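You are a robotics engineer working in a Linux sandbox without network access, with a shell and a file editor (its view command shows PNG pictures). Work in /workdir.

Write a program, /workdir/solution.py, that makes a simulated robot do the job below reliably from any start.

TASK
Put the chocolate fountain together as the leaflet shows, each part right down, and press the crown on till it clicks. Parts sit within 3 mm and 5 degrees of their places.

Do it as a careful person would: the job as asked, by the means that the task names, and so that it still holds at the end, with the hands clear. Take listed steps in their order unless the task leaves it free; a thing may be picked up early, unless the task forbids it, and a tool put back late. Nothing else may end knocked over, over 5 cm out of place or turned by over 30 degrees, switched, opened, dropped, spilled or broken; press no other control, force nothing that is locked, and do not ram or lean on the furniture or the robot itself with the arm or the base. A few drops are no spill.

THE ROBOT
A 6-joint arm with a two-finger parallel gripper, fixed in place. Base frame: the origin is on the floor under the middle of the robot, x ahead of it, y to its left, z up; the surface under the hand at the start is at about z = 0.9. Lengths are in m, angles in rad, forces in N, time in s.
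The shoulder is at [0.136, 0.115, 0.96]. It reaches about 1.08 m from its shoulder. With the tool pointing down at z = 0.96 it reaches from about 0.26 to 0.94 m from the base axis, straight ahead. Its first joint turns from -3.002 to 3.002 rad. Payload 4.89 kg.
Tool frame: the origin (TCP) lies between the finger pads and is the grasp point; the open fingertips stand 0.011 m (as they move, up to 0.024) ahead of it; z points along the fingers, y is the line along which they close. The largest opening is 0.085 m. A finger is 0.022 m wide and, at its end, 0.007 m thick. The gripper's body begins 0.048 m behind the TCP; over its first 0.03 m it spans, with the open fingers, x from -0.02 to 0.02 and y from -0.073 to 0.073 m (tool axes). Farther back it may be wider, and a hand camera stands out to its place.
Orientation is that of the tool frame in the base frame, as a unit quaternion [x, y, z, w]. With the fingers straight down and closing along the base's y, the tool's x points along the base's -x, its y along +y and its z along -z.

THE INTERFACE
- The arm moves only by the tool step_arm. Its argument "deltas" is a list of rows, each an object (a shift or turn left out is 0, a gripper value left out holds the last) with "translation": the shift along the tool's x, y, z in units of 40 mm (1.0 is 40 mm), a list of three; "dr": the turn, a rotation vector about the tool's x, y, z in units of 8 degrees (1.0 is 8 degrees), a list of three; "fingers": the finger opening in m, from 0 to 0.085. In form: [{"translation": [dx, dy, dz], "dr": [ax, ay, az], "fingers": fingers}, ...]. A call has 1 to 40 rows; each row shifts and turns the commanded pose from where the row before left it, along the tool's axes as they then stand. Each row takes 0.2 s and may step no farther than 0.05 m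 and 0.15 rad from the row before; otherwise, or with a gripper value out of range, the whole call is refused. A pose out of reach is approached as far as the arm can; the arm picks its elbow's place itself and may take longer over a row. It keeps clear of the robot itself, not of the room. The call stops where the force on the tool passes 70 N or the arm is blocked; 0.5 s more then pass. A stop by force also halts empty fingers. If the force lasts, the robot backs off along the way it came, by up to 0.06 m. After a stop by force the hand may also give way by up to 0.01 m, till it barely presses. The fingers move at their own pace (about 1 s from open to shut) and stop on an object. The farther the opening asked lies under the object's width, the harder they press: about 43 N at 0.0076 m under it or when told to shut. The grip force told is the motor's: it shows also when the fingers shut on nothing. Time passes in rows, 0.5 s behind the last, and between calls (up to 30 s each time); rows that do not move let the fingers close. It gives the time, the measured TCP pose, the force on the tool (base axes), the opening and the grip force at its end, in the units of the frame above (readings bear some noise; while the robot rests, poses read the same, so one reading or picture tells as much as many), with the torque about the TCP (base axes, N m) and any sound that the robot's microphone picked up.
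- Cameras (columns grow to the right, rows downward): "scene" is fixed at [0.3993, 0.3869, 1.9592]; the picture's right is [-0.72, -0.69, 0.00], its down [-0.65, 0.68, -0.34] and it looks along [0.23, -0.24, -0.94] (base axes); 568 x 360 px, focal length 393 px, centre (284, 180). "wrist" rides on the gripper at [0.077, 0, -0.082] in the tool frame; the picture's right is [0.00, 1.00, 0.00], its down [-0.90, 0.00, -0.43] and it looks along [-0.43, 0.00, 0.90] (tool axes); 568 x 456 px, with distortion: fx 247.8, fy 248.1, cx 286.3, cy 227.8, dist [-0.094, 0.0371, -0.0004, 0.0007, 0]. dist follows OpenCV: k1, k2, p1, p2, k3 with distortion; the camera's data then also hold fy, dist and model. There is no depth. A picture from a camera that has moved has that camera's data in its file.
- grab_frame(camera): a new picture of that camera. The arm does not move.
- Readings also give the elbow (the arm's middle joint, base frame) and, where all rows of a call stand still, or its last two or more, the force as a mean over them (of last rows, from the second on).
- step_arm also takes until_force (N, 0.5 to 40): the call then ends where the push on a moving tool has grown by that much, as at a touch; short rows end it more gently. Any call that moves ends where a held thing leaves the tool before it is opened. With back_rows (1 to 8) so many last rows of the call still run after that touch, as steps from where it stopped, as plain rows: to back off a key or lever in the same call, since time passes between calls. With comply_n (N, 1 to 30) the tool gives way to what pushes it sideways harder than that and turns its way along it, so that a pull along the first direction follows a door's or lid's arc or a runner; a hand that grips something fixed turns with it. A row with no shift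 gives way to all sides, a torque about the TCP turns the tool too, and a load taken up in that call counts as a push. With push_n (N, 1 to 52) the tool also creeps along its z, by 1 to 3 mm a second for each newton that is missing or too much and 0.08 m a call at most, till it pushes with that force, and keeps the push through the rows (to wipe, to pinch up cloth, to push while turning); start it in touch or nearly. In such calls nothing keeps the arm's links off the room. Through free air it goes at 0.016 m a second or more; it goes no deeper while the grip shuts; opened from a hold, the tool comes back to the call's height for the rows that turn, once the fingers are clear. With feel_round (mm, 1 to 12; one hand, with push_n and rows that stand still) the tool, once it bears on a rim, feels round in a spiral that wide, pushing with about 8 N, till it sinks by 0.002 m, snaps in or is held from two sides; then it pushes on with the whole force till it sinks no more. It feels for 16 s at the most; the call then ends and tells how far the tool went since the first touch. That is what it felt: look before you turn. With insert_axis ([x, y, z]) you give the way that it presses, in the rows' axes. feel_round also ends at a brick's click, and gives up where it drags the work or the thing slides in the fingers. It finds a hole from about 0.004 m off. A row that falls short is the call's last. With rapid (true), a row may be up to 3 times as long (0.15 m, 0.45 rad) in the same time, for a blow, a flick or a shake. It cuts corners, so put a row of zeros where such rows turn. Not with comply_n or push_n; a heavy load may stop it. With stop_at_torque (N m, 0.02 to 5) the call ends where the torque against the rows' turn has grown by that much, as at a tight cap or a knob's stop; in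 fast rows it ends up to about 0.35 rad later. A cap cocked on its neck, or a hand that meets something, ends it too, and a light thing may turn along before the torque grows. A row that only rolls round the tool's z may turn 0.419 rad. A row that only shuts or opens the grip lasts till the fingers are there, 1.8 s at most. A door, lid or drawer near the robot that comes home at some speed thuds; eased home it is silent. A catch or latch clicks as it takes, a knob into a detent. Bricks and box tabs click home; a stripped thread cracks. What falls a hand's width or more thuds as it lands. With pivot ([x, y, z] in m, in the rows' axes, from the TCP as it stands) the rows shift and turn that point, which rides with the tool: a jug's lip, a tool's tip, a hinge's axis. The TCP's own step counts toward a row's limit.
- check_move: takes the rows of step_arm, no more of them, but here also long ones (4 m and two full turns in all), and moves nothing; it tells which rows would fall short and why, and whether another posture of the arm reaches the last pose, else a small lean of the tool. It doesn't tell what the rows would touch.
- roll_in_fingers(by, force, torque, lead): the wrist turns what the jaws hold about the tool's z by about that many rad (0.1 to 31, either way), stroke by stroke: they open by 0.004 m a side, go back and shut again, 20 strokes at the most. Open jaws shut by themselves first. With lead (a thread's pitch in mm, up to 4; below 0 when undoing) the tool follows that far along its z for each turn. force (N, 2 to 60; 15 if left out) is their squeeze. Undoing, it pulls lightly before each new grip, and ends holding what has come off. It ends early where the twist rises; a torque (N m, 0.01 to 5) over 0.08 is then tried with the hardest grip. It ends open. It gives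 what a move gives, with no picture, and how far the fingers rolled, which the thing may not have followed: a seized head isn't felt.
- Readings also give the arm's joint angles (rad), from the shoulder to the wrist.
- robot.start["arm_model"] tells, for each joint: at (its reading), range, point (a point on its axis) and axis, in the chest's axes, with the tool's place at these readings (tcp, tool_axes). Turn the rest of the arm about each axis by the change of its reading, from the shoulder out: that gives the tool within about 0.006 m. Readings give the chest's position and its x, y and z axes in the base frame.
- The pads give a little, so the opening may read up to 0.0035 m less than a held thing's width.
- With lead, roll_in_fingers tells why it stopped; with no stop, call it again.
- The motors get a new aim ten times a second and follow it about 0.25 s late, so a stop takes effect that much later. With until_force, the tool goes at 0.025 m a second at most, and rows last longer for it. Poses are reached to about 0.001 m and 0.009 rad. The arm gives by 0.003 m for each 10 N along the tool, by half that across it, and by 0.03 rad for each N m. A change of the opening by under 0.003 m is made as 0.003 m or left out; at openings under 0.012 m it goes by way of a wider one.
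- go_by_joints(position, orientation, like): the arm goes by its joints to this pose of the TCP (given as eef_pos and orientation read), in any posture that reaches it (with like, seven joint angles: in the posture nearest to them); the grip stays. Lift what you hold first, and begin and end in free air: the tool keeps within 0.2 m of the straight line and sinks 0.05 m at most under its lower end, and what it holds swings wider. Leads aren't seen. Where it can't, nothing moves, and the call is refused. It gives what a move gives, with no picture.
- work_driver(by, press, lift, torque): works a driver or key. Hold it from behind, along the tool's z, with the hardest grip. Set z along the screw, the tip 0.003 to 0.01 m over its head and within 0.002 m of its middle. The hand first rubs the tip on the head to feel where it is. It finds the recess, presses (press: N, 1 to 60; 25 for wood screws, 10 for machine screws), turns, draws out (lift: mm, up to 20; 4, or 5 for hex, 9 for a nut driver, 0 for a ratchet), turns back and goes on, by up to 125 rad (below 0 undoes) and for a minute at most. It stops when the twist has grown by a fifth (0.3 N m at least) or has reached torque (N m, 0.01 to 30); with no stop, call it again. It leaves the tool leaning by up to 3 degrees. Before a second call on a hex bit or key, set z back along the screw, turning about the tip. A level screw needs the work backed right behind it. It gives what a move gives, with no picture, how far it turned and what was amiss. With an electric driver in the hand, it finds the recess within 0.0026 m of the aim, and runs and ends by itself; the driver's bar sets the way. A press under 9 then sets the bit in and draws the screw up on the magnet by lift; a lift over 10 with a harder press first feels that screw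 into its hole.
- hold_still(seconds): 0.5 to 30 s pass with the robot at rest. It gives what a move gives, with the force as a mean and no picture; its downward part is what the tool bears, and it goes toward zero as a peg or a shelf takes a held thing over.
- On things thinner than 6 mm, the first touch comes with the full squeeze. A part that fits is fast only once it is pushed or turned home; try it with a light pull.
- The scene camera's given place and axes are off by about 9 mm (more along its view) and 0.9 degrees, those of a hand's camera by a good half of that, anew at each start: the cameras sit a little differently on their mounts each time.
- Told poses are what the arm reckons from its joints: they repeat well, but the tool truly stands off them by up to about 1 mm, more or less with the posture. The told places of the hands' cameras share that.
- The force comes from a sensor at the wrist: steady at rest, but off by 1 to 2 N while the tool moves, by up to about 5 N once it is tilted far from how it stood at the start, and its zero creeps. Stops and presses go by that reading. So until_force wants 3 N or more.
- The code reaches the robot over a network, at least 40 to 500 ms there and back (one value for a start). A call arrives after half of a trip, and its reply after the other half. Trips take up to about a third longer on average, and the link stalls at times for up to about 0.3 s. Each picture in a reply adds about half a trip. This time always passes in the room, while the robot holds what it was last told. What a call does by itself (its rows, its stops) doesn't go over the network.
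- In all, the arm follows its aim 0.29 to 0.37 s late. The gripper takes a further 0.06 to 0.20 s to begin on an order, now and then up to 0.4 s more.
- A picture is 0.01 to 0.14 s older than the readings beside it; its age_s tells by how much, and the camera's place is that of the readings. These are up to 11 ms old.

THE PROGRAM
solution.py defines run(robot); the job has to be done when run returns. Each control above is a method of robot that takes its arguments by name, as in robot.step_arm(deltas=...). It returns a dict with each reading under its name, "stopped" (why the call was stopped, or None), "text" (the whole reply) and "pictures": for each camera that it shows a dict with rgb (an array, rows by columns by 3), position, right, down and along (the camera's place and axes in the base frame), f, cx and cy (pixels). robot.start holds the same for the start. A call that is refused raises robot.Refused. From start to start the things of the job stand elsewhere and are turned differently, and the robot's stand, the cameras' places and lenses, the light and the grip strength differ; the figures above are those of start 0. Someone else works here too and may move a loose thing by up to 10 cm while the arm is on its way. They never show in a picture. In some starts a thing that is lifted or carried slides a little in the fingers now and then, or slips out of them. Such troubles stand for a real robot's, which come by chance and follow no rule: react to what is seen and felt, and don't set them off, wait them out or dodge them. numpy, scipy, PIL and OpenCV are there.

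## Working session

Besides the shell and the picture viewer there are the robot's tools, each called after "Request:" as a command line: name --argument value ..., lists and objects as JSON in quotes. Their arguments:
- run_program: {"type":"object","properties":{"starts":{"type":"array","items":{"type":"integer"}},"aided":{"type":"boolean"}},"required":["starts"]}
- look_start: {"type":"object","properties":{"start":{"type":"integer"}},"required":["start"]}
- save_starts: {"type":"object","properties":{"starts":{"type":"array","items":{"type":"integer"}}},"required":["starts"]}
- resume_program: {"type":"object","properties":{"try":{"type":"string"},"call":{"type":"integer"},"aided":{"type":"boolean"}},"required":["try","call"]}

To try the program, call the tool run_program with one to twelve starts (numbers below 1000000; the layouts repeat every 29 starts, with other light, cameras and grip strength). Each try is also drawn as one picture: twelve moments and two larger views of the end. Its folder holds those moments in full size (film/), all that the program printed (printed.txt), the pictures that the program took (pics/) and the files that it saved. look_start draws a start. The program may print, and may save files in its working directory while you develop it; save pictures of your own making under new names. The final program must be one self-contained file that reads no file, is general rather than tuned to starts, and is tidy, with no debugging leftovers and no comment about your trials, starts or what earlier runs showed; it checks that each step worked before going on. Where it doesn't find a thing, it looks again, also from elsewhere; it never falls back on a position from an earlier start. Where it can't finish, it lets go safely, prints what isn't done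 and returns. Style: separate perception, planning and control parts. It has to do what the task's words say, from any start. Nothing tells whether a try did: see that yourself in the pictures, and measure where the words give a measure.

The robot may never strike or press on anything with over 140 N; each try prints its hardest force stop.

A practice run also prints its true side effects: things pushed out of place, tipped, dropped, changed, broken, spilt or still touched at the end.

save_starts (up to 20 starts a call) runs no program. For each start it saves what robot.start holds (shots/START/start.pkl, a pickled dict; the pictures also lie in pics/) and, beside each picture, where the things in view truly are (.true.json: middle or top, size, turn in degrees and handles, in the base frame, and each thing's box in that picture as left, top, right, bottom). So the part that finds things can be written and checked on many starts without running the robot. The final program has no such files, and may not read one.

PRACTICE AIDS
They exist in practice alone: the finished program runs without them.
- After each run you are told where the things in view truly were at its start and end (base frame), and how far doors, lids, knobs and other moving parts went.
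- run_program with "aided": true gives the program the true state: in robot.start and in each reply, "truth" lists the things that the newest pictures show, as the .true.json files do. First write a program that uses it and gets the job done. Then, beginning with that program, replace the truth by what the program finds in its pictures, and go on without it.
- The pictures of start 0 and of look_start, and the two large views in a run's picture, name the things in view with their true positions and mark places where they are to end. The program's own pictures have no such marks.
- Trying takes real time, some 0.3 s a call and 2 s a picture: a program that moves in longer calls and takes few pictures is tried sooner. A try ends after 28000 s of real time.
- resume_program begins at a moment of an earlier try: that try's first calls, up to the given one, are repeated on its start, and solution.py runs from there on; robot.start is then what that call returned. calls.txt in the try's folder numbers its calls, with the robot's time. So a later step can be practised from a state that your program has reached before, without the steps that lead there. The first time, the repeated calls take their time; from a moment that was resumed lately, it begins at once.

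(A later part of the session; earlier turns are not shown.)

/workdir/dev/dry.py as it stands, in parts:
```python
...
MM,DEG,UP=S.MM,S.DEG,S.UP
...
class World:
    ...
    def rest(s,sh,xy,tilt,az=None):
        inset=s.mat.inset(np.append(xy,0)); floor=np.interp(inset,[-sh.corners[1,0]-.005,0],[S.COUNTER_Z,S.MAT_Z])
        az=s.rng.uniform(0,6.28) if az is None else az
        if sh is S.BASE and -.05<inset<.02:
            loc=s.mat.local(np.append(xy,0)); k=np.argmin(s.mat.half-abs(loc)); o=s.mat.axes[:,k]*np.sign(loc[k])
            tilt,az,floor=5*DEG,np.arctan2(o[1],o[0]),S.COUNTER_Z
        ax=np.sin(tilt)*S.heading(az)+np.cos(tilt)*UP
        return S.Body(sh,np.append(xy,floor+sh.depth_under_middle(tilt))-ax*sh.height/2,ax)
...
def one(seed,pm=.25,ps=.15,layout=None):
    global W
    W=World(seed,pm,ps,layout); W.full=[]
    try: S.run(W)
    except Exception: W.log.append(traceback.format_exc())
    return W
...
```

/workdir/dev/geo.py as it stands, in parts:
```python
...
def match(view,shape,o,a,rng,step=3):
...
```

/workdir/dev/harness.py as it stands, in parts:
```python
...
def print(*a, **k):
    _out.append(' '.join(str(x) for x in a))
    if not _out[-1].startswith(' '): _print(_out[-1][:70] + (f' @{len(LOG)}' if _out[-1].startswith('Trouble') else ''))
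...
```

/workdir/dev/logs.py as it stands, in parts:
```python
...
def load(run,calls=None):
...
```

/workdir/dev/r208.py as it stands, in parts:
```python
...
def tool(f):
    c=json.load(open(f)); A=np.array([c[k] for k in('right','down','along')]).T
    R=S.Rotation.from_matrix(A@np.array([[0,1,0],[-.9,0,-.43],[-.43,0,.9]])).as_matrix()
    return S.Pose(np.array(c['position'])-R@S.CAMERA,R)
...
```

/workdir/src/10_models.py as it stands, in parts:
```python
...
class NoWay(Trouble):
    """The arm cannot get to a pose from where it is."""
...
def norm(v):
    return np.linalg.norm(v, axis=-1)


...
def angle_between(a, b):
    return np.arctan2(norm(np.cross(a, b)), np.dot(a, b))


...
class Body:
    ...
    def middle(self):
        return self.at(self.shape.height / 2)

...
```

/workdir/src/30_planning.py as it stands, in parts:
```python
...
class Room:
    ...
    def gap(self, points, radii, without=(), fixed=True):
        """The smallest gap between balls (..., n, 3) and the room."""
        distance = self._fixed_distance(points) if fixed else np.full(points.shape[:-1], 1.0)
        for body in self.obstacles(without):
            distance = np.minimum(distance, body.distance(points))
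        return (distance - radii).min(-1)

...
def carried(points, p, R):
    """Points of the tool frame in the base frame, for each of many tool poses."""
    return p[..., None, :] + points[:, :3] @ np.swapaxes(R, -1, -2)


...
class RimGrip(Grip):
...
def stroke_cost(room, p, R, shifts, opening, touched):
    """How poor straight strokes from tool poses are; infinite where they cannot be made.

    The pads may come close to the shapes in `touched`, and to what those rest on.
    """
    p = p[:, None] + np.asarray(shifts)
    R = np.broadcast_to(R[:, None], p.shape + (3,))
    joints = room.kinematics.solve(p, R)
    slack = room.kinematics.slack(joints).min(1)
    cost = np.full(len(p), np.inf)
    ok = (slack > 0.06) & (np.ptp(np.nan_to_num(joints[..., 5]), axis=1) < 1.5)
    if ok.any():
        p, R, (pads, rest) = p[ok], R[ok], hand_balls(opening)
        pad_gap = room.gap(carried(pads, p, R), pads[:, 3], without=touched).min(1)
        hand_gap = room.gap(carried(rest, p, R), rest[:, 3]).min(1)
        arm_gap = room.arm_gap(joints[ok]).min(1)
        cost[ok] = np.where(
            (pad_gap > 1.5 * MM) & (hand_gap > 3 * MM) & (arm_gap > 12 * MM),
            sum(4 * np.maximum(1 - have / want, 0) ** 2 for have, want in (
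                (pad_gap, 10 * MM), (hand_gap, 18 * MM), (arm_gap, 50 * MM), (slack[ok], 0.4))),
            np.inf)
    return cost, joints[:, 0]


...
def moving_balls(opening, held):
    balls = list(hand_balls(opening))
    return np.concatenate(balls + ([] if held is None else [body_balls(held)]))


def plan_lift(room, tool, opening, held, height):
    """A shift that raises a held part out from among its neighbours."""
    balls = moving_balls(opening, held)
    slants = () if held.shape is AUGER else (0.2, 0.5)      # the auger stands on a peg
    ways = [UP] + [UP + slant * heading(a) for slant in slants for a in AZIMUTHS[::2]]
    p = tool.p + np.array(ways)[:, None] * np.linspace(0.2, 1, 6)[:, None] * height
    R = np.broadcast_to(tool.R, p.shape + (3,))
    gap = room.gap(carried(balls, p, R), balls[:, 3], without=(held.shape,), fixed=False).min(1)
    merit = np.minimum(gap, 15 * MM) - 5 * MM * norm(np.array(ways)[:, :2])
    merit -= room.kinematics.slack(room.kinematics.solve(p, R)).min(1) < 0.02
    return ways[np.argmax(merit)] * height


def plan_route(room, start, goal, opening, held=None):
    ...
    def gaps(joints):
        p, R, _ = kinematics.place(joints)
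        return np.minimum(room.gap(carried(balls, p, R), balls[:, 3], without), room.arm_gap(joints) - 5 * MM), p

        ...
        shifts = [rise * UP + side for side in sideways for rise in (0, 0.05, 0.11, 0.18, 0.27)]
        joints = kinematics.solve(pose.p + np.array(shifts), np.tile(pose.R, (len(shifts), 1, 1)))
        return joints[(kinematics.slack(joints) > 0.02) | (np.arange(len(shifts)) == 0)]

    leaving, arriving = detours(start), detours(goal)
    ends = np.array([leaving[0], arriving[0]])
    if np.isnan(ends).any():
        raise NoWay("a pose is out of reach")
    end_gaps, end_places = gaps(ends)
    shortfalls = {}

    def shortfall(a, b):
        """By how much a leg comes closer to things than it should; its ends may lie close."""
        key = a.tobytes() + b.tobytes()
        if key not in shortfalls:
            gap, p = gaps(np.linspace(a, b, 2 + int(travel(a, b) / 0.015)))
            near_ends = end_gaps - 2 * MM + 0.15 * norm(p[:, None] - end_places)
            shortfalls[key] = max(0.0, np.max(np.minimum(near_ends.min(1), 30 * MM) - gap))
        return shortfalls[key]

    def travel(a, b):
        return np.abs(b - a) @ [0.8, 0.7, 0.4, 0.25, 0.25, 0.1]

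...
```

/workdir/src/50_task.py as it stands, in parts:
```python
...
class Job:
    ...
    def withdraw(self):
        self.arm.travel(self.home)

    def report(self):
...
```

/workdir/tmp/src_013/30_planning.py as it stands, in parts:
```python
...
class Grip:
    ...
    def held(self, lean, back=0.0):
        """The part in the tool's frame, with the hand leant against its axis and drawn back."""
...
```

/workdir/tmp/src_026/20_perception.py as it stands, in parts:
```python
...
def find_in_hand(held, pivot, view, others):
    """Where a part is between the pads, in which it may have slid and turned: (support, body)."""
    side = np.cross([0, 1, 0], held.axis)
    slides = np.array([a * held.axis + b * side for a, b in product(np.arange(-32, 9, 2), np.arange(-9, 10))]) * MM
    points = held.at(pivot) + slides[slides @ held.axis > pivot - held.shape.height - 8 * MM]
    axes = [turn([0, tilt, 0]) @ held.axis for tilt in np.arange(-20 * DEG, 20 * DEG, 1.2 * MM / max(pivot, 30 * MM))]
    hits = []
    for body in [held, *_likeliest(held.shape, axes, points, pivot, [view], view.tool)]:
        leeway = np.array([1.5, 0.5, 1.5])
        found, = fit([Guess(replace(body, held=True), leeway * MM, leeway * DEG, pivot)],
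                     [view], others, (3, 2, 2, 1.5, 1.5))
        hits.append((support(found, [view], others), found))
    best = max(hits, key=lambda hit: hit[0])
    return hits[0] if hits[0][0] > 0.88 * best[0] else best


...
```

Request:
resume_program --try "028_start208" --call 25 --aided true

```text
start 208: the program ran to its end; ended at 746 s after 291 calls; force stops 1, the hardest at 85 N; side effects: fountain middle tier is still touched; fountain small tier is still touched; picture: runs/030_start208/film.png
truly, at the start (base frame, m): fountain base middle [0.609, 0.281, 0.955], turned 176.0 degrees; fountain basin middle [0.81, 0.54, 0.925], turned -90.0 degrees; auger middle [0.835, 0.12, 0.984], turned -90.0 degrees; lower tower middle [0.898, 0.225, 0.953], turned 87.0 degrees; upper tower middle [0.813, 0.307, 0.957], turned 67.0 degrees; large tier middle [0.827, 0.006, 0.925], turned 83.0 degrees; medium tier middle [0.593, -0.039, 0.923], turned 12.0 degrees; small tier middle [0.624, 0.114, 0.922], turned 100.0 degrees; fountain crown middle [0.663, 0.643, 0.919], turned 106.0 degrees
truly, at the end (base frame, m): fountain base middle [0.532, 0.306, 0.95], turned -179.0 degrees; fountain basin middle [0.532, 0.307, 0.988], turned -89.0 degrees; auger middle [0.532, 0.308, 1.058], turned -74.0 degrees; upper tower middle [0.53, 0.31, 1.098], turned 152.0 degrees; large tier middle [0.532, 0.308, 1.024], turned 122.0 degrees; medium tier middle [0.53, 0.31, 1.071], turned 62.0 degrees; small tier middle [0.53, 0.311, 1.112], turned 127.0 degrees; fountain crown middle [0.53, 0.311, 1.148], turned 129.0 degrees; blue draining board middle [0.765, 0.27, 0.912], turned -90.0 degrees; fountain leaflet middle [1.04, 0.35, 1.033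], turned -90.0 degrees
truly, parts that move: salad spinner lid turns from 0 (shut) to 100 (open) degrees: -0 at the start, -0 to -0 on the way, -0 at the end; salad spinner crank turns from 0 (shut) to 360 (open) degrees: 0 at the start, 0 to 0 on the way, 0 at the end; spinner basket turns from 0 (shut) to 360 (open) degrees: 0 at the start, 0 to 0 on the way, 0 at the end
Trouble: the upper tower cannot be set on as it is held. @153
[call 291 stopped: stopped in row 2: the force on the tool passed its 
Giving up: stopped in row 2: the force on the tool passed its limit at
The fountain is put together and its crown has clicked.
```

```bash
cd /workdir && grep -h -E "centre|^ [a-z]+( [a-z]+)?$" runs/029_start66/dbg.txt runs/029_start107/dbg.txt | cut -c1-70 | paste -sd' ' | sed 's/  */ /g' | fold -w 220; ls runs | tail -3
```

```text
 basin centre [0.02 0.23] [ 0.2 -0.9 -1.6] centred [0.02 0.23] [ 0.2 -0.9 -1.6] auger lower tower centre [1.49 0.08] [ 2.1 -0.1 -1.7] centre [0.12 0.05] [ 1.3 -1.1 -2.4] centred [0.12 0.05] [ 1.3 -1.1 -2.4] large tier ce
ntre [0.51 0.11] [-0.1 -0.4 -2.4] centre [0.51 0.01] [ 0. -0.6 -2.8] centred [0.61 0.01] [ 0.2 -0.5 -2.9] upper tower centre [ 1.23 -0.34] [ 1.9 -0.3 2. ] centre [-0.27 0.61] [1.4 0.1 0.8] centred [ 0.43 -0.19] [ 1.9 -0.
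3 1.6] medium tier centre [ 0.23 -0.35] [-0.3 -0.4 -1.9] centred [ 0.23 -0.35] [-0.3 -0.4 -1.9] small tier centre [-0.06 -0.09] [ 0.4 -1.1 -1.9] centred [-0.06 -0.09] [ 0.4 -1.1 -1.9] crown centre [-0.65 -0.47] [ 0. -0.3
 -1.7] centre [-0.15 -0.06] [ 0.1 0.6 -1.9] centred [-0.15 -0.06] [ 0.1 0.6 -1.9] crown basin centre [-0.23 -0.3 ] [-2.1 0.4 -0.5] centred [-0.23 -0.3 ] [-2.1 0.4 -0.5] auger lower tower centre [ 1.21 -1.05] [-2.6 0.7 1.
2] centre [ 0.5 -0.21] [-3.1 0.7 1.1] centred [ 0.5 -0.21] [-3.2 0.4 0.8] large tier centre [0.91 0.43] [-2.3 1.5 1.3] centre [0.16 0.62] [-2.8 0.5 1. ] centred [ 0.09 -0.54] [-2.4 0.2 0.4] upper tower centre [1.09 0.24]
 [-2.1 0.8 0.7] centre [ 0.19 -0.16] [-2.4 0.5 0.3] centred [ 0.19 -0.16] [-2.4 0.5 0.3] medium tier centre [0.44 0.77] [-1.7 0.6 1.1] centre [-0.05 -0.3 ] [-2.8 0.5 0.3] centred [-0.05 -0.3 ] [-2.8 0.5 0.3] small tier c
entre [ 0.35 -0. ] [-1.8 0.2 1.6] centred [ 0.35 -0. ] [-1.8 0.2 1.6] crown centre [ 0.72 -0.18] [ 3. -0.3 -0.1] centre [-0.48 -0.07] [ 2.1 -0.6 -0.8] centred [-0.48 -0.07] [ 2.1 -0.6 -0.8] crown
029_start208
029_start66
030_start208
```

View /workdir/runs/030_start208/film.png

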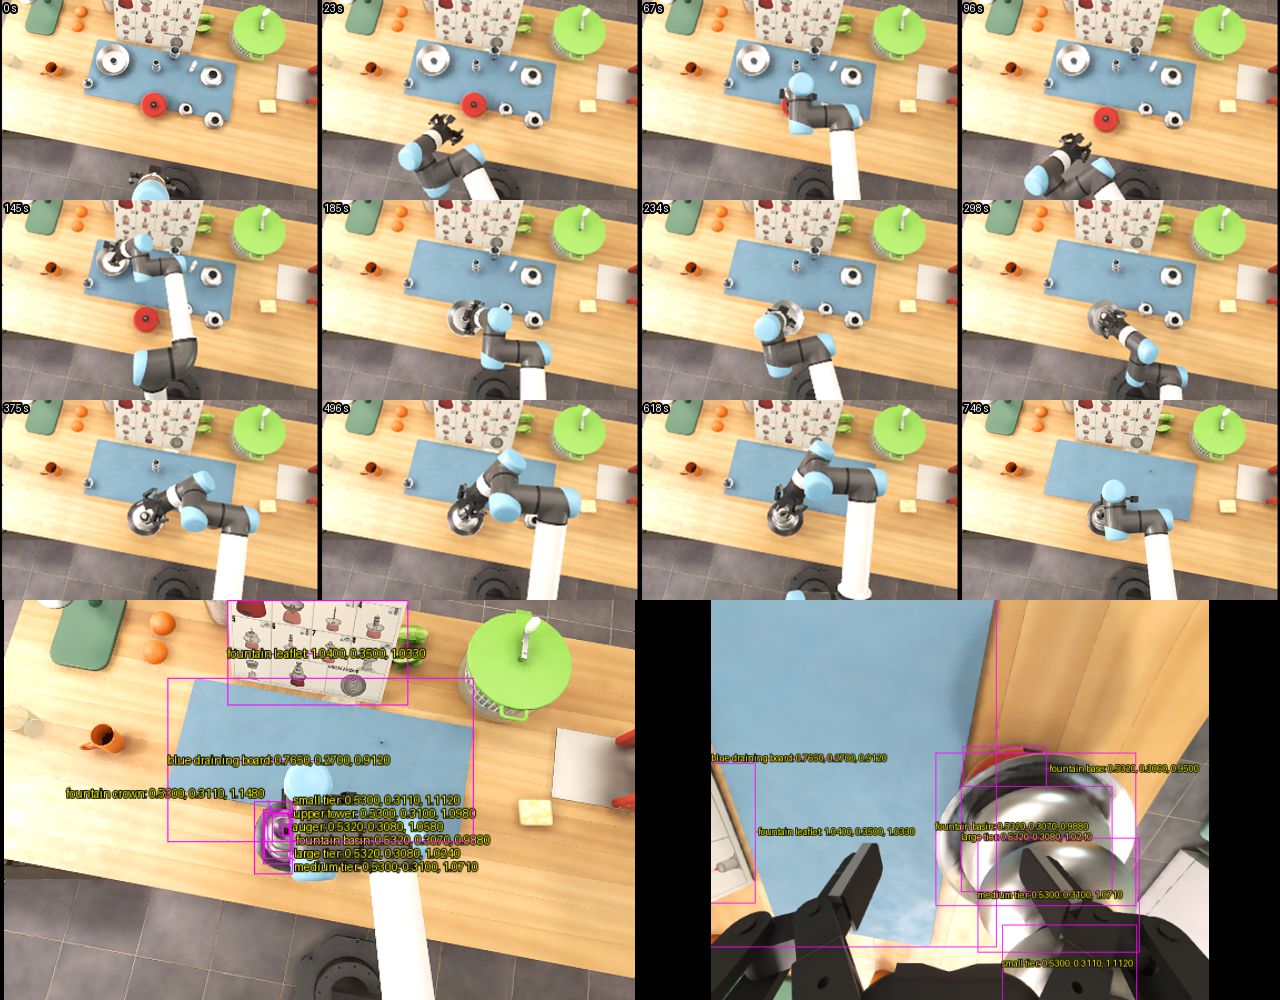

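```bash
cd /workdir && tail -12 runs/030_start208/dbg.txt | cut -c1-200; grep -n -B14 -A8 "cannot be set on" runs/030_start208/dbg.txt | cut -c1-170; cd dev; python3 - <<'E'
import pickle,numpy as np,glob
st,log=pickle.load(open('/workdir/runs/030_start208/log.pkl','rb'))
print('program began at',st['eef_pos'],st['orientation'])
for n,kw,o in log[-3:]: print(n,len(kw.get('deltas',[])),o.get('eef_pos'),o.get('stopped'))
P=np.array([pickle.load(open(f'/workdir/shots/{s}/start.pkl','rb'))['eef_pos'] for s in range(40)])
print('real starts',P.min(0),P.max(0))
E
```

```text
  press [ 0.44  0.55 -0.37] [ 0.29 -0.07 10.82] 0.0403
  press [ 0.44  0.45 -0.47] [ 0.09  0.13 15.12] 0.0408
  press [ 0.34  0.35 -0.57] [ 0.19 -0.17 19.92] 0.0408
 [call 282 heard: snap]
  press [-0.06 -0.35 -1.17] [ 0.39 -0.77 22.22] 0.0391
 [call 283 stopped: stopped in row 4: the held thing left the tool; the commanded pose is ]
  stack 0.76 [-0.02  0.03] TRUTH [ 1.1  -0.32 -0.03] 0.3/0
  seating 0.72 [0.14 0.4  0.33] 0.4 TRUTH [ 0.03 -0.4  -0.09] 0.1/0 #39 @289
[call 291 stopped: stopped in row 2: the force on the tool passed its limit at 85 N (the ]
Giving up: stopped in row 2: the force on the tool passed its limit at 85 N (the readings are from after the stop); the commanded pose is now the measured one.
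The fountain is put together and its crown has clicked.
cpu 55 rss 210
122-  closed 31.2 [0.22 1.12 1.45]
123-  held [-0.74  0.23  0.5 ] 0.1 0.86 0.86  open 31.2 TRUTH [ 0.34 -0.7  -0.1 ] 0.1/0 #16 @144
124-  place cost 0.16 z [-0.17  0.61 -0.77]
125-  held [  0.6   -0.3  -12.04] 18.0 0.59 0.66  open 31.2 TRUTH [ 1.85 -7.9   9.12] 18.2/0 #17 @147
126-  stack 0.62 [-0.03 -0.65] TRUTH [ 1.1  -0.94 -0.03] 0.3/0
127-  place cost 0.11 z [-0.23  0.81 -0.54]
128-  held [-3.5   0.22 15.8 ] 17.3 -0.02 0.72 SLID open 31.2 TRUTH [ 0.39  0.07 -4.49] 17.1/18 #18 @149
129-  stack 0.52 [ 0.56 -0.57] TRUTH [ 1.66 -1.5  -0.03] 0.3/0
130-  place cost 0.08 z [-0.33  0.55 -0.76]
131-  held [11.45 -0.17 -3.09] 17.2 0.58 0.7  open 31.2 TRUTH [-3.45  5.02  5.25] 16.9/0 #19 @151
132-  stack 0.78 [ 0.31 -0.38] TRUTH [ 1.41 -1.31 -0.03] 0.3/0
133-  place cost 0.11 z [-0.29  0.27 -0.92]
134-  held [-9.62  0.15  0.35] 16.5 0.13 0.74 SLID open 31.2 TRUTH [ 0.69 -0.65 -1.26] 16.8/17 #20 @153
135-  stack 0.71 [ 0.85 -0.03] TRUTH [ 2.26 -1.34 -0.03] 0.3/0
136:Trouble: the upper tower cannot be set on as it is held.
137-  held [ 0.33 -0.06 -0.35] 0.0 0.73 0.71  open 31.2 TRUTH [ 0.79 -0.75 -1.36] 16.8/17 #21 @156
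138-  park [0.73 0.23 1.  ] tilt 0 z [-0.45  0.45 -0.77]
139-  held [ 0.17 -0.23 -0.13] 0.2 0.86 0.87  open 31.2 TRUTH [ 0.99 -0.55 -1.76] 0.3/0 #22 @158
140-  stack 0.78 [-1.02  0.98] TRUTH [ 1.24 -0.36 -0.03] 0.3/0
141- upper tower
142-     seen upper tower 0.79
143-  flipped 0.79 0.18
144-  refit upper tower 0.79 [-0.73  0.    1.21] 0.0 TRUTH [-0.4  -0.05 -0.04] 0.0/0
program began at [0.5988, 0.2806, 1.0527] [0.752, -0.658, 0.041, -0.031]
grab_frame 0 None None
step_arm 25 [0.598, 0.2746, 1.076] None
step_arm 2 [0.6013, 0.2761, 1.0748] stopped in row 2: the force on the tool passed its limit at 85 N (the readings are from after the stop); the commanded pose is now the measured one
real starts [ 0.2776 -0.2823  1.1777] [0.5482 0.4507 1.2792]
```

```bash
cd /workdir && python3 - <<'E'
import glob,re,numpy as np
rows=[]
for f in sorted(glob.glob('runs/0[1-3]*/dbg.txt')):
    part=''
    for l in open(f):
        if re.match(r'^ [a-z]+( [a-z]+)?$',l.rstrip('\n')): part=l.strip()
        m=re.match(r'  held \[(.*?)\] (\S+) (\S+) (\S+) (SLID)? ?open \S+ TRUTH \[(.*?)\] (\S+)/(\S+)',l)
        if m:
            d=np.linalg.norm(np.array(m[1].split(),float)); e=np.linalg.norm(np.array(m[6].split(),float))
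            rows.append((f.split('/')[1],part,d,float(m[2]),float(m[3]),float(m[4]),bool(m[5]),e,float(m[7]),float(m[8])))
print(len(rows),'looks')
for r in sorted((r for r in rows if (r[2]>3 or r[3]>4) and r[4]/max(r[5],.01)>.45),key=lambda r:r[4]/r[5]):
    print('%-13s %-12s shift %4.1f turn %4.1f old %.2f new %.2f slid %d | err %4.1f tilt %.0f/%.0f'%r,'ratio %.2f'%(r[4]/r[5]))
print(sum((r[2]>3 or r[3]>4) and r[4]/max(r[5],.01)<=.45 for r in rows),'jumps with ratio <= .45')
E
```

```text
1742 looks
014_start24   upper tower  shift  2.3 turn  4.2 old 0.35 new 0.77 slid 1 | err  0.6 tilt 4/3 ratio 0.45
012_start23   lower tower  shift  6.3 turn  5.5 old 0.37 new 0.79 slid 1 | err  1.2 tilt 5/5 ratio 0.47
013_start9    large tier   shift  5.9 turn  0.3 old 0.37 new 0.79 slid 1 | err  1.1 tilt 0/0 ratio 0.47
012_start9    large tier   shift  5.1 turn  0.3 old 0.41 new 0.80 slid 1 | err  0.8 tilt 0/0 ratio 0.51
012_start23   lower tower  shift  3.2 turn  0.6 old 0.40 new 0.78 slid 1 | err  0.7 tilt 86/87 ratio 0.51
021_start17   upper tower  shift 14.4 turn  0.5 old 0.35 new 0.67 slid 1 | err  1.3 tilt 1/1 ratio 0.52
014_start20   large tier   shift  4.0 turn  0.5 old 0.39 new 0.74 slid 1 | err  1.0 tilt 0/1 ratio 0.53
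012_start27   small tier   shift  5.1 turn 10.4 old 0.37 new 0.70 slid 1 | err  6.2 tilt 11/0 ratio 0.53
016_start18   medium tier  shift  5.3 turn  3.2 old 0.45 new 0.81 slid 1 | err  0.5 tilt 0/0 ratio 0.56
021_start46   crown        shift  5.7 turn  1.0 old 0.40 new 0.72 slid 1 | err  1.8 tilt 177/178 ratio 0.56
013_start1    small tier   shift  5.7 turn 10.1 old 0.45 new 0.80 slid 1 | err  1.0 tilt 2/1 ratio 0.56
012_start23   small tier   shift  4.5 turn 16.1 old 0.48 new 0.81 slid 1 | err  5.7 tilt 16/1 ratio 0.59
012_start21   medium tier  shift  9.2 turn  9.9 old 0.43 new 0.69 slid 1 | err  7.0 tilt 10/0 ratio 0.62
014_start20   small tier   shift  3.4 turn  0.4 old 0.47 new 0.75 slid 1 | err  2.7 tilt 0/0 ratio 0.63
022_start13   large tier   shift  3.3 turn  0.2 old 0.55 new 0.87 slid 1 | err  0.8 tilt 0/0 ratio 0.63
014_start20   upper tower  shift  3.6 turn  1.2 old 0.51 new 0.76 slid 0 | err  1.7 tilt 0/2 ratio 0.67
025_start59   small tier   shift  6.0 turn  1.7 old 0.56 new 0.82 slid 0 | err  6.8 tilt 1/0 ratio 0.68
024_start14   auger        shift 14.4 turn 13.4 old 0.27 new 0.39 slid 0 | err  7.4 tilt 0/4 ratio 0.69
011_start3    medium tier  shift  6.2 turn  2.0 old 0.48 new 0.69 slid 0 | err  0.9 tilt 2/2 ratio 0.70
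025_start64   upper tower  shift 10.1 turn 16.2 old 0.47 new 0.66 slid 0 | err 10.6 tilt 16/0 ratio 0.71
012_start21   upper tower  shift  3.9 turn  0.2 old 0.57 new 0.80 slid 0 | err  3.1 tilt 92/95 ratio 0.71
029_start66   upper tower  shift  3.2 turn  0.3 old 0.57 new 0.80 slid 0 | err  4.5 tilt 0/1 ratio 0.71
011_start3    small tier   shift  8.6 turn  6.2 old 0.58 new 0.81 slid 0 | err  1.0 tilt 0/0 ratio 0.72
012_start21   upper tower  shift  6.5 turn  0.5 old 0.51 new 0.71 slid 0 | err  3.1 tilt 0/0 ratio 0.72
023_start7    upper tower  shift  6.9 turn  8.8 old 0.56 new 0.77 slid 0 | err  0.8 tilt 90/90 ratio 0.73
024_start14   auger        shift 14.0 turn 12.3 old 0.29 new 0.39 slid 0 | err  7.5 tilt 0/4 ratio 0.74
025_start59   small tier   shift  6.1 turn  2.5 old 0.64 new 0.86 slid 0 | err  1.2 tilt 2/2 ratio 0.74
014_start20   upper tower  shift 13.8 turn 18.2 old 0.51 new 0.68 slid 0 | err  1.2 tilt 0/2 ratio 0.75
029_start66   upper tower  shift  3.2 turn  0.2 old 0.51 new 0.68 slid 0 | err  4.5 tilt 0/0 ratio 0.75
023_start4    lower tower  shift 11.2 turn 15.3 old 0.58 new 0.77 slid 0 | err  0.8 tilt 0/0 ratio 0.75
014_start17   lower tower  shift  6.9 turn  8.4 old 0.56 new 0.74 slid 0 | err  0.6 tilt 0/0 ratio 0.76
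023_start4    small tier   shift  3.9 turn  1.1 old 0.66 new 0.86 slid 0 | err  0.6 tilt 2/2 ratio 0.77
011_start6    upper tower  shift  4.4 turn  0.4 old 0.64 new 0.83 slid 0 | err  5.7 tilt 1/1 ratio 0.77
025_start68   upper tower  shift  5.9 turn  1.1 old 0.48 new 0.62 slid 0 | err  1.4 tilt 0/1 ratio 0.77
029_start66   upper tower  shift 10.7 turn 19.2 old 0.53 new 0.67 slid 0 | err 10.6 tilt 19/0 ratio 0.79
014_start10   small tier   shift  3.2 turn  1.4 old 0.66 new 0.83 slid 0 | err  1.0 tilt 1/2 ratio 0.80
014_start24   upper tower  shift  3.4 turn  0.3 old 0.55 new 0.69 slid 0 | err  3.4 tilt 0/1 ratio 0.80
017_start1                 shift  0.4 turn  5.3 old 0.58 new 0.72 slid 0 | err  2.2 tilt 0/4 ratio 0.81
013_start1    lower tower  shift  9.2 turn 12.4 old 0.65 new 0.80 slid 0 | err  0.7 tilt 0/0 ratio 0.81
023_start7    upper tower  shift  6.7 turn  8.6 old 0.61 new 0.75 slid 0 | err  0.8 tilt 96/95 ratio 0.81
012_start9    small tier   shift  4.8 turn  1.3 old 0.62 new 0.76 slid 0 | err  1.9 tilt 0/0 ratio 0.82
030_start208  upper tower  shift 11.9 turn 17.2 old 0.58 new 0.70 slid 0 | err  8.0 tilt 17/0 ratio 0.83
022_start13   large tier   shift  3.3 turn  1.1 old 0.67 new 0.80 slid 0 | err  4.5 tilt 0/1 ratio 0.84
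012_start27   lower tower  shift 14.4 turn 18.8 old 0.68 new 0.80 slid 0 | err  0.6 tilt 1/0 ratio 0.85
016_start18   lower tower  shift 14.5 turn 18.9 old 0.65 new 0.76 slid 0 | err  0.8 tilt 0/0 ratio 0.86
012_start21   upper tower  shift  4.9 turn  0.1 old 0.72 new 0.84 slid 0 | err  3.3 tilt 0/0 ratio 0.86
012_start9    upper tower  shift  4.9 turn  4.5 old 0.61 new 0.71 slid 0 | err  1.2 tilt 0/0 ratio 0.86
011_start6    small tier   shift  3.5 turn  1.1 old 0.68 new 0.79 slid 0 | err  4.8 tilt 0/4 ratio 0.86
011_start3    lower tower  shift  9.2 turn  3.2 old 0.56 new 0.65 slid 0 | err  0.4 tilt 1/1 ratio 0.86
012_start23   upper tower  shift  7.2 turn  5.4 old 0.56 new 0.65 slid 0 | err  0.7 tilt 0/0 ratio 0.86
014_start25   lower tower  shift  4.6 turn  3.9 old 0.62 new 0.71 slid 0 | err  1.5 tilt 0/1 ratio 0.87
030_start208  upper tower  shift 12.1 turn 18.0 old 0.59 new 0.66 slid 0 | err 12.2 tilt 18/0 ratio 0.89
013_start14   medium tier  shift  3.1 turn  0.1 old 0.72 new 0.78 slid 0 | err  1.7 tilt 0/1 ratio 0.92
15 jumps with ratio <= .45
```

```bash
cd /workdir && python3 - <<'E'
def sub(path,a,b):
    s=open(path).read(); assert s.count(a)==1,(path,a,s.count(a)); open(path,'w').write(s.replace(a,b))
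V,P,T='src/20_perception.py','src/30_planning.py','src/50_task.py'
sub(V,'''    best = max(hits, key=lambda hit: hit[0])
    return hits[0] if''','''    best = max(hits, key=lambda hit: hit[0] - 0.8 * angle_between(hit[1].axis, held.axis))
    return hits[0] if''')
sub(V,'''    """Where a part is between the pads, in which it may have slid and turned: (support, body)."""
''','''    """Where a part is between the pads: (support, body).

    It may have slid or turned; the greater the turn, the more support it takes to believe it.
    """
''')
sub(P,'''    end_gaps, end_places = gaps(ends)
''','''    end_gaps, end_places = gaps(ends)
    if end_gaps[1] < 0:
        raise NoWay("there is no room for the hand")
''')
sub(P,'''def plan_lift(room,''','''def hand_gap(room, tool, opening):
    """The gap between the empty hand and the room."""
    balls = moving_balls(opening, None)
    return room.gap(carried(balls, tool.p, tool.R), balls[:, 3])


def plan_lift(room,''')
s=open(P).read()
s=s.replace("        hand_gap = room.gap(carried(rest, p, R), rest[:, 3]).min(1)","        body_gap = room.gap(carried(rest, p, R), rest[:, 3]).min(1)").replace("(hand_gap > 3 * MM)","(body_gap > 3 * MM)").replace("(hand_gap, 18 * MM)","(body_gap, 18 * MM)")
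open(P,'w').write(s)
sub(T,'''        self.arm.travel(self.home)
''','''        """Go back to where the hand began, unless the fountain now stands near there."""
        if hand_gap(self.room, self.home, self.arm.opening) > 50 * MM:
            self.arm.travel(self.home)
''')
E
grep -n "hand_gap\|body_gap" src/*.py
cd dev; export OMP_NUM_THREADS=1; (timeout 560 python3 dry.py 400 465 2,5,12,18 > ../tmp/dry_a.txt 2>&1 &) ; timeout 565 python3 dry.py 500 575 > ../tmp/dry_b.txt 2>&1;  cat ../tmp/dry_a.txt ../tmp/dry_b.txt | grep -v '^    ' | grep -v 'OK .*\[\] \[\]' | cut -c1-260; cat ../tmp/dry_a.txt ../tmp/dry_b.txt | grep -c '^[0-9]* OK'
```

```text
src/30_planning.py:297:        body_gap = room.gap(carried(rest, p, R), rest[:, 3]).min(1)
src/30_planning.py:300:            (pad_gap > 1.5 * MM) & (body_gap > 3 * MM) & (arm_gap > 12 * MM),
src/30_planning.py:302:                (pad_gap, 10 * MM), (body_gap, 18 * MM), (arm_gap, 50 * MM), (slack[ok], 0.4))),
src/30_planning.py:440:def hand_gap(room, tool, opening):
src/50_task.py:566:        if hand_gap(self.room, self.home, self.arm.opening) > 50 * MM:
438 OK  191 5s slips 0  [] ['held-4(lower tower)@66']
512 FAIL 83 22s slips 2  ['Giving up: there is no way to grip the auger.', 'Trouble: there is no way to grip the auger.'] []
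515 FAIL 79 45s slips 1  ['Giving up: there is no way to grip the auger.', 'Trouble: there is no way to grip the auger.'] []
517 OK  305 25s slips 4  [] ['held-10(auger)@66', 'held-8(auger)@113']
526 FAIL 841 100s slips 1  ['Giving up: the auger cannot be stood upright.', 'Trouble: the auger cannot be stood upright.'] []
534 FAIL 813 75s slips 1  ['Giving up: the auger cannot be stood upright.', 'Trouble: the auger cannot be stood upright.'] []
102
```

```bash
cd /workdir/dev && export OMP_NUM_THREADS=1 && cat > dry_aug.py <<'E'
from dry import *
import dry
np.set_printoptions(precision=2,linewidth=220)
S.MOST_TROUBLES=1
pg=S.plan_grip
def spy(room,shape,joints,shunned=(),goal=None,rise=0.):
    r=pg(room,shape,joints,shunned,goal,rise)
    if shape is S.AUGER and S.AUGER in room.bodies and room.bodies[shape].lies and (goal or r is None or shunned is not None and len(traceback.extract_stack()) and traceback.extract_stack()[-2].name=='take'):
        b=room.bodies[shape]
        print('  auger',b.middle,'axis',b.axis,'base',room.bodies[S.BASE].middle[:2],'goal' if goal else '-',r and (r[0].low,r[0].inverted,round(np.arctan2(-r[1].axis[0],-r[1].axis[2])/DEG),r[2].R[:,2]))
    return r
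S.plan_grip=spy
for seed in map(int,sys.argv[1:]):
    print(seed); w=one(seed); print('  ',w.log[:7])
E
(timeout 280 python3 dry_aug.py 526 512 > ../tmp/a1.txt 2>&1 &); timeout 280 python3 dry_aug.py 534 515 517 > ../tmp/a2.txt 2>&1; sleep 5; cat ../tmp/a1.txt ../tmp/a2.txt | uniq | cut -c1-330; grep -h "auger" ../runs/0[12]*/dbg.txt | grep -i -E "Trouble" | cut -c1-60 | sort | uniq -c
```

```text
526
   ['moved basin [760.9  605.79 925.5 ]', 'Trouble: the basin has been moved.', 'slip auger [805.58 268.25 917.7 ] 90', 'Trouble: the held thing left the tool.', 'Giving up: the held thing left the tool.', 'Not done: set on the auger, set on the lower tower, set on the large tier, set on the upper tower, set on the medium tier, 
512
   ['slip basin [763.96 384.02 925.5 ] 0', 'Trouble: the held thing left the tool.', 'slip auger [824.81 102.16 917.7 ] 90', 'Trouble: the held thing left the tool.', 'Giving up: the held thing left the tool.', 'Not done: set on the auger, set on the lower tower, set on the large tier, set on the upper tower, set on the medium t
534
   ['park base [660.   156.   958.25] 0>0', 'moved basin [828.1  531.83 925.5 ]', 'Trouble: the basin has been moved.', 'slip auger [767.49  34.72 917.7 ] 90', 'Trouble: the held thing left the tool.', 'Giving up: the held thing left the tool.', 'Not done: set on the auger, set on the lower tower, set on the large tier, set on t
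515
   ['moved basin [749.51 485.8  925.5 ]', 'Trouble: the basin has been moved.', 'slip auger [592.16 290.24 909.7 ] 90', 'Trouble: the held thing left the tool.', 'Giving up: the held thing left the tool.', 'Not done: set on the auger, set on the lower tower, set on the large tier, set on the upper tower, set on the medium tier, 
517
  auger [0.62 0.16 0.92] axis [0.89 0.46 0.  ] base [0.61 0.25] - None
  auger [0.62 0.16 0.92] axis [0.89 0.46 0.  ] base [0.61 0.25] - (0.1, True, 110, array([ 0.33,  0.11, -0.94]))
   ['slip auger [621.55 157.24 917.7 ] 90', 'Trouble: the held thing left the tool.', 'aside: basin', 'park basin [579.84 464.86 925.25] 0>0', 'aside: auger', 'park auger [606.17  44.62 917.45] 90>90', 'slip basin [555.25 488.48 925.5 ] 0']
     12 Trouble: TEST DROP auger.
      1 Trouble: the auger does not sit on its seat.
      9 Trouble: the auger is not to be found.
     14 Trouble: the hand met something on its way to the auger.
```

```bash
cd /workdir/dev && export OMP_NUM_THREADS=1 && sed -i 's/S.MOST_TROUBLES=1/S.MOST_TROUBLES=2/' dry_aug.py && (timeout 280 python3 dry_aug.py 526 512 > ../tmp/a1.txt 2>&1 &); cd /workdir/dev; timeout 280 python3 dry_aug.py 534 515 > ../tmp/a2.txt 2>&1; sleep 5; cat ../tmp/a1.txt ../tmp/a2.txt | uniq | cut -c1-200; grep -l -E "auger is not to be found|way to the auger" ../runs/0[12]*/dbg.txt
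```

```text
526
  auger [0.81 0.27 0.92] axis [-0.45  0.89  0.  ] base [0.71 0.25] - None
  auger [0.81 0.27 0.92] axis [-0.45  0.89  0.  ] base [0.71 0.25] - (0.1, True, 115, array([-0.2 ,  0.37, -0.91]))
  auger [0.7  0.05 0.92] axis [-0.71  0.71  0.  ] base [0.71 0.25] goal None
  auger [0.7  0.05 0.92] axis [-0.71  0.71  0.  ] base [0.71 0.25] - (0.055, True, 120, array([-0.33,  0.38, -0.87]))
  auger [0.7  0.05 0.92] axis [-0.71  0.71  0.  ] base [0.71 0.25] goal None
  auger [0.7  0.05 0.92] axis [-0.71  0.71  0.  ] base [0.71 0.25] - (0.055, True, 120, array([-0.33,  0.38, -0.87]))
  auger [0.7  0.05 0.92] axis [-0.71  0.71  0.  ] base [0.71 0.25] goal None
  auger [0.7  0.05 0.92] axis [-0.71  0.71  0.  ] base [0.71 0.25] - (0.055, True, 120, array([-0.33,  0.38, -0.87]))
  auger [0.7  0.05 0.92] axis [-0.71  0.71  0.  ] base [0.71 0.25] goal None
  auger [0.7  0.05 0.92] axis [-0.71  0.71  0.  ] base [0.71 0.25] - (0.055, True, 120, array([-0.33,  0.38, -0.87]))
   ['moved basin [760.9  605.79 925.5 ]', 'Trouble: the basin has been moved.', 'slip auger [805.58 268.25 917.7 ] 90', 'Trouble: the held thing left the tool.', 'aside: basin', 'park basin [794.   59
512
  auger [0.82 0.1  0.92] axis [-0.96  0.28  0.  ] base [0.81 0.21] - None
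  auger [0.82 0.1  0.92] axis [-0.96  0.28  0.  ] base [0.81 0.21] goal None
  auger [0.82 0.1  0.92] axis [-0.96  0.28  0.  ] base [0.81 0.21] - None
   ['slip basin [763.96 384.02 925.5 ] 0', 'Trouble: the held thing left the tool.', 'slip auger [824.81 102.16 917.7 ] 90', 'Trouble: the held thing left the tool.', 'Trouble: there is no way to grip
534
  auger [0.77 0.03 0.92] axis [-0.37  0.93  0.  ] base [0.66 0.16] goal None
  auger [0.77 0.03 0.92] axis [-0.37  0.93  0.  ] base [0.66 0.16] - (0.055, True, 110, array([-0.11,  0.33, -0.94]))
  auger [ 0.72 -0.03  0.92] axis [-0.26  0.97  0.  ] base [0.66 0.16] goal None
  auger [ 0.72 -0.03  0.92] axis [-0.26  0.97  0.  ] base [0.66 0.16] - (0.055, True, 110, array([-0.1 ,  0.33, -0.94]))
  auger [ 0.72 -0.03  0.92] axis [-0.26  0.97  0.  ] base [0.66 0.16] goal None
  auger [ 0.72 -0.03  0.92] axis [-0.26  0.97  0.  ] base [0.66 0.16] - (0.055, True, 110, array([-0.1 ,  0.33, -0.94]))
  auger [ 0.72 -0.03  0.92] axis [-0.26  0.97  0.  ] base [0.66 0.16] goal None
  auger [ 0.72 -0.03  0.92] axis [-0.26  0.97  0.  ] base [0.66 0.16] - (0.055, True, 110, array([-0.1 ,  0.33, -0.94]))
   ['park base [660.   156.   958.25] 0>0', 'moved basin [828.1  531.83 925.5 ]', 'Trouble: the basin has been moved.', 'slip auger [767.49  34.72 917.7 ] 90', 'Trouble: the held thing left the tool.'
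515
  auger [0.59 0.29 0.91] axis [ 0.12 -0.99  0.  ] base [0.69 0.32] - None
  auger [0.59 0.29 0.91] axis [ 0.12 -0.99  0.  ] base [0.69 0.32] goal None
  auger [0.59 0.29 0.91] axis [ 0.12 -0.99  0.  ] base [0.69 0.32] - None
   ['moved basin [749.51 485.8  925.5 ]', 'Trouble: the basin has been moved.', 'slip auger [592.16 290.24 909.7 ] 90', 'Trouble: the held thing left the tool.', 'Trouble: there is no way to grip the 
../runs/022_start3/dbg.txt
../runs/023_start22/dbg.txt
../runs/024_start14/dbg.txt
../runs/024_start3/dbg.txt
```

```bash
cd /workdir && ls && cat build.sh && wc -l src/*.py && ls runs | tail -20
```

```text
build.sh
dev
lib0.py
pics
runs
shots
solution.py
src
start0
tmp
#!/bin/bash
cd /workdir
if [ "$1" = final ]; then cat src/*.py | grep -v '# dbg$' > solution.py; else cat src/*.py dev/harness.py $1 > solution.py; fi
python3 -m py_compile solution.py && rm -rf __pycache__
  287 src/10_models.py
  510 src/20_perception.py
  531 src/30_planning.py
  109 src/40_control.py
  590 src/50_task.py
 2027 total
027_start118
027_start124
027_start154
027_start157
027_start166
027_start168
028_start203
028_start204
028_start206
028_start207
028_start208
028_start210
028_start213
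028_start216
028_start218
029_start107
029_start157
029_start208
029_start66
030_start208
```

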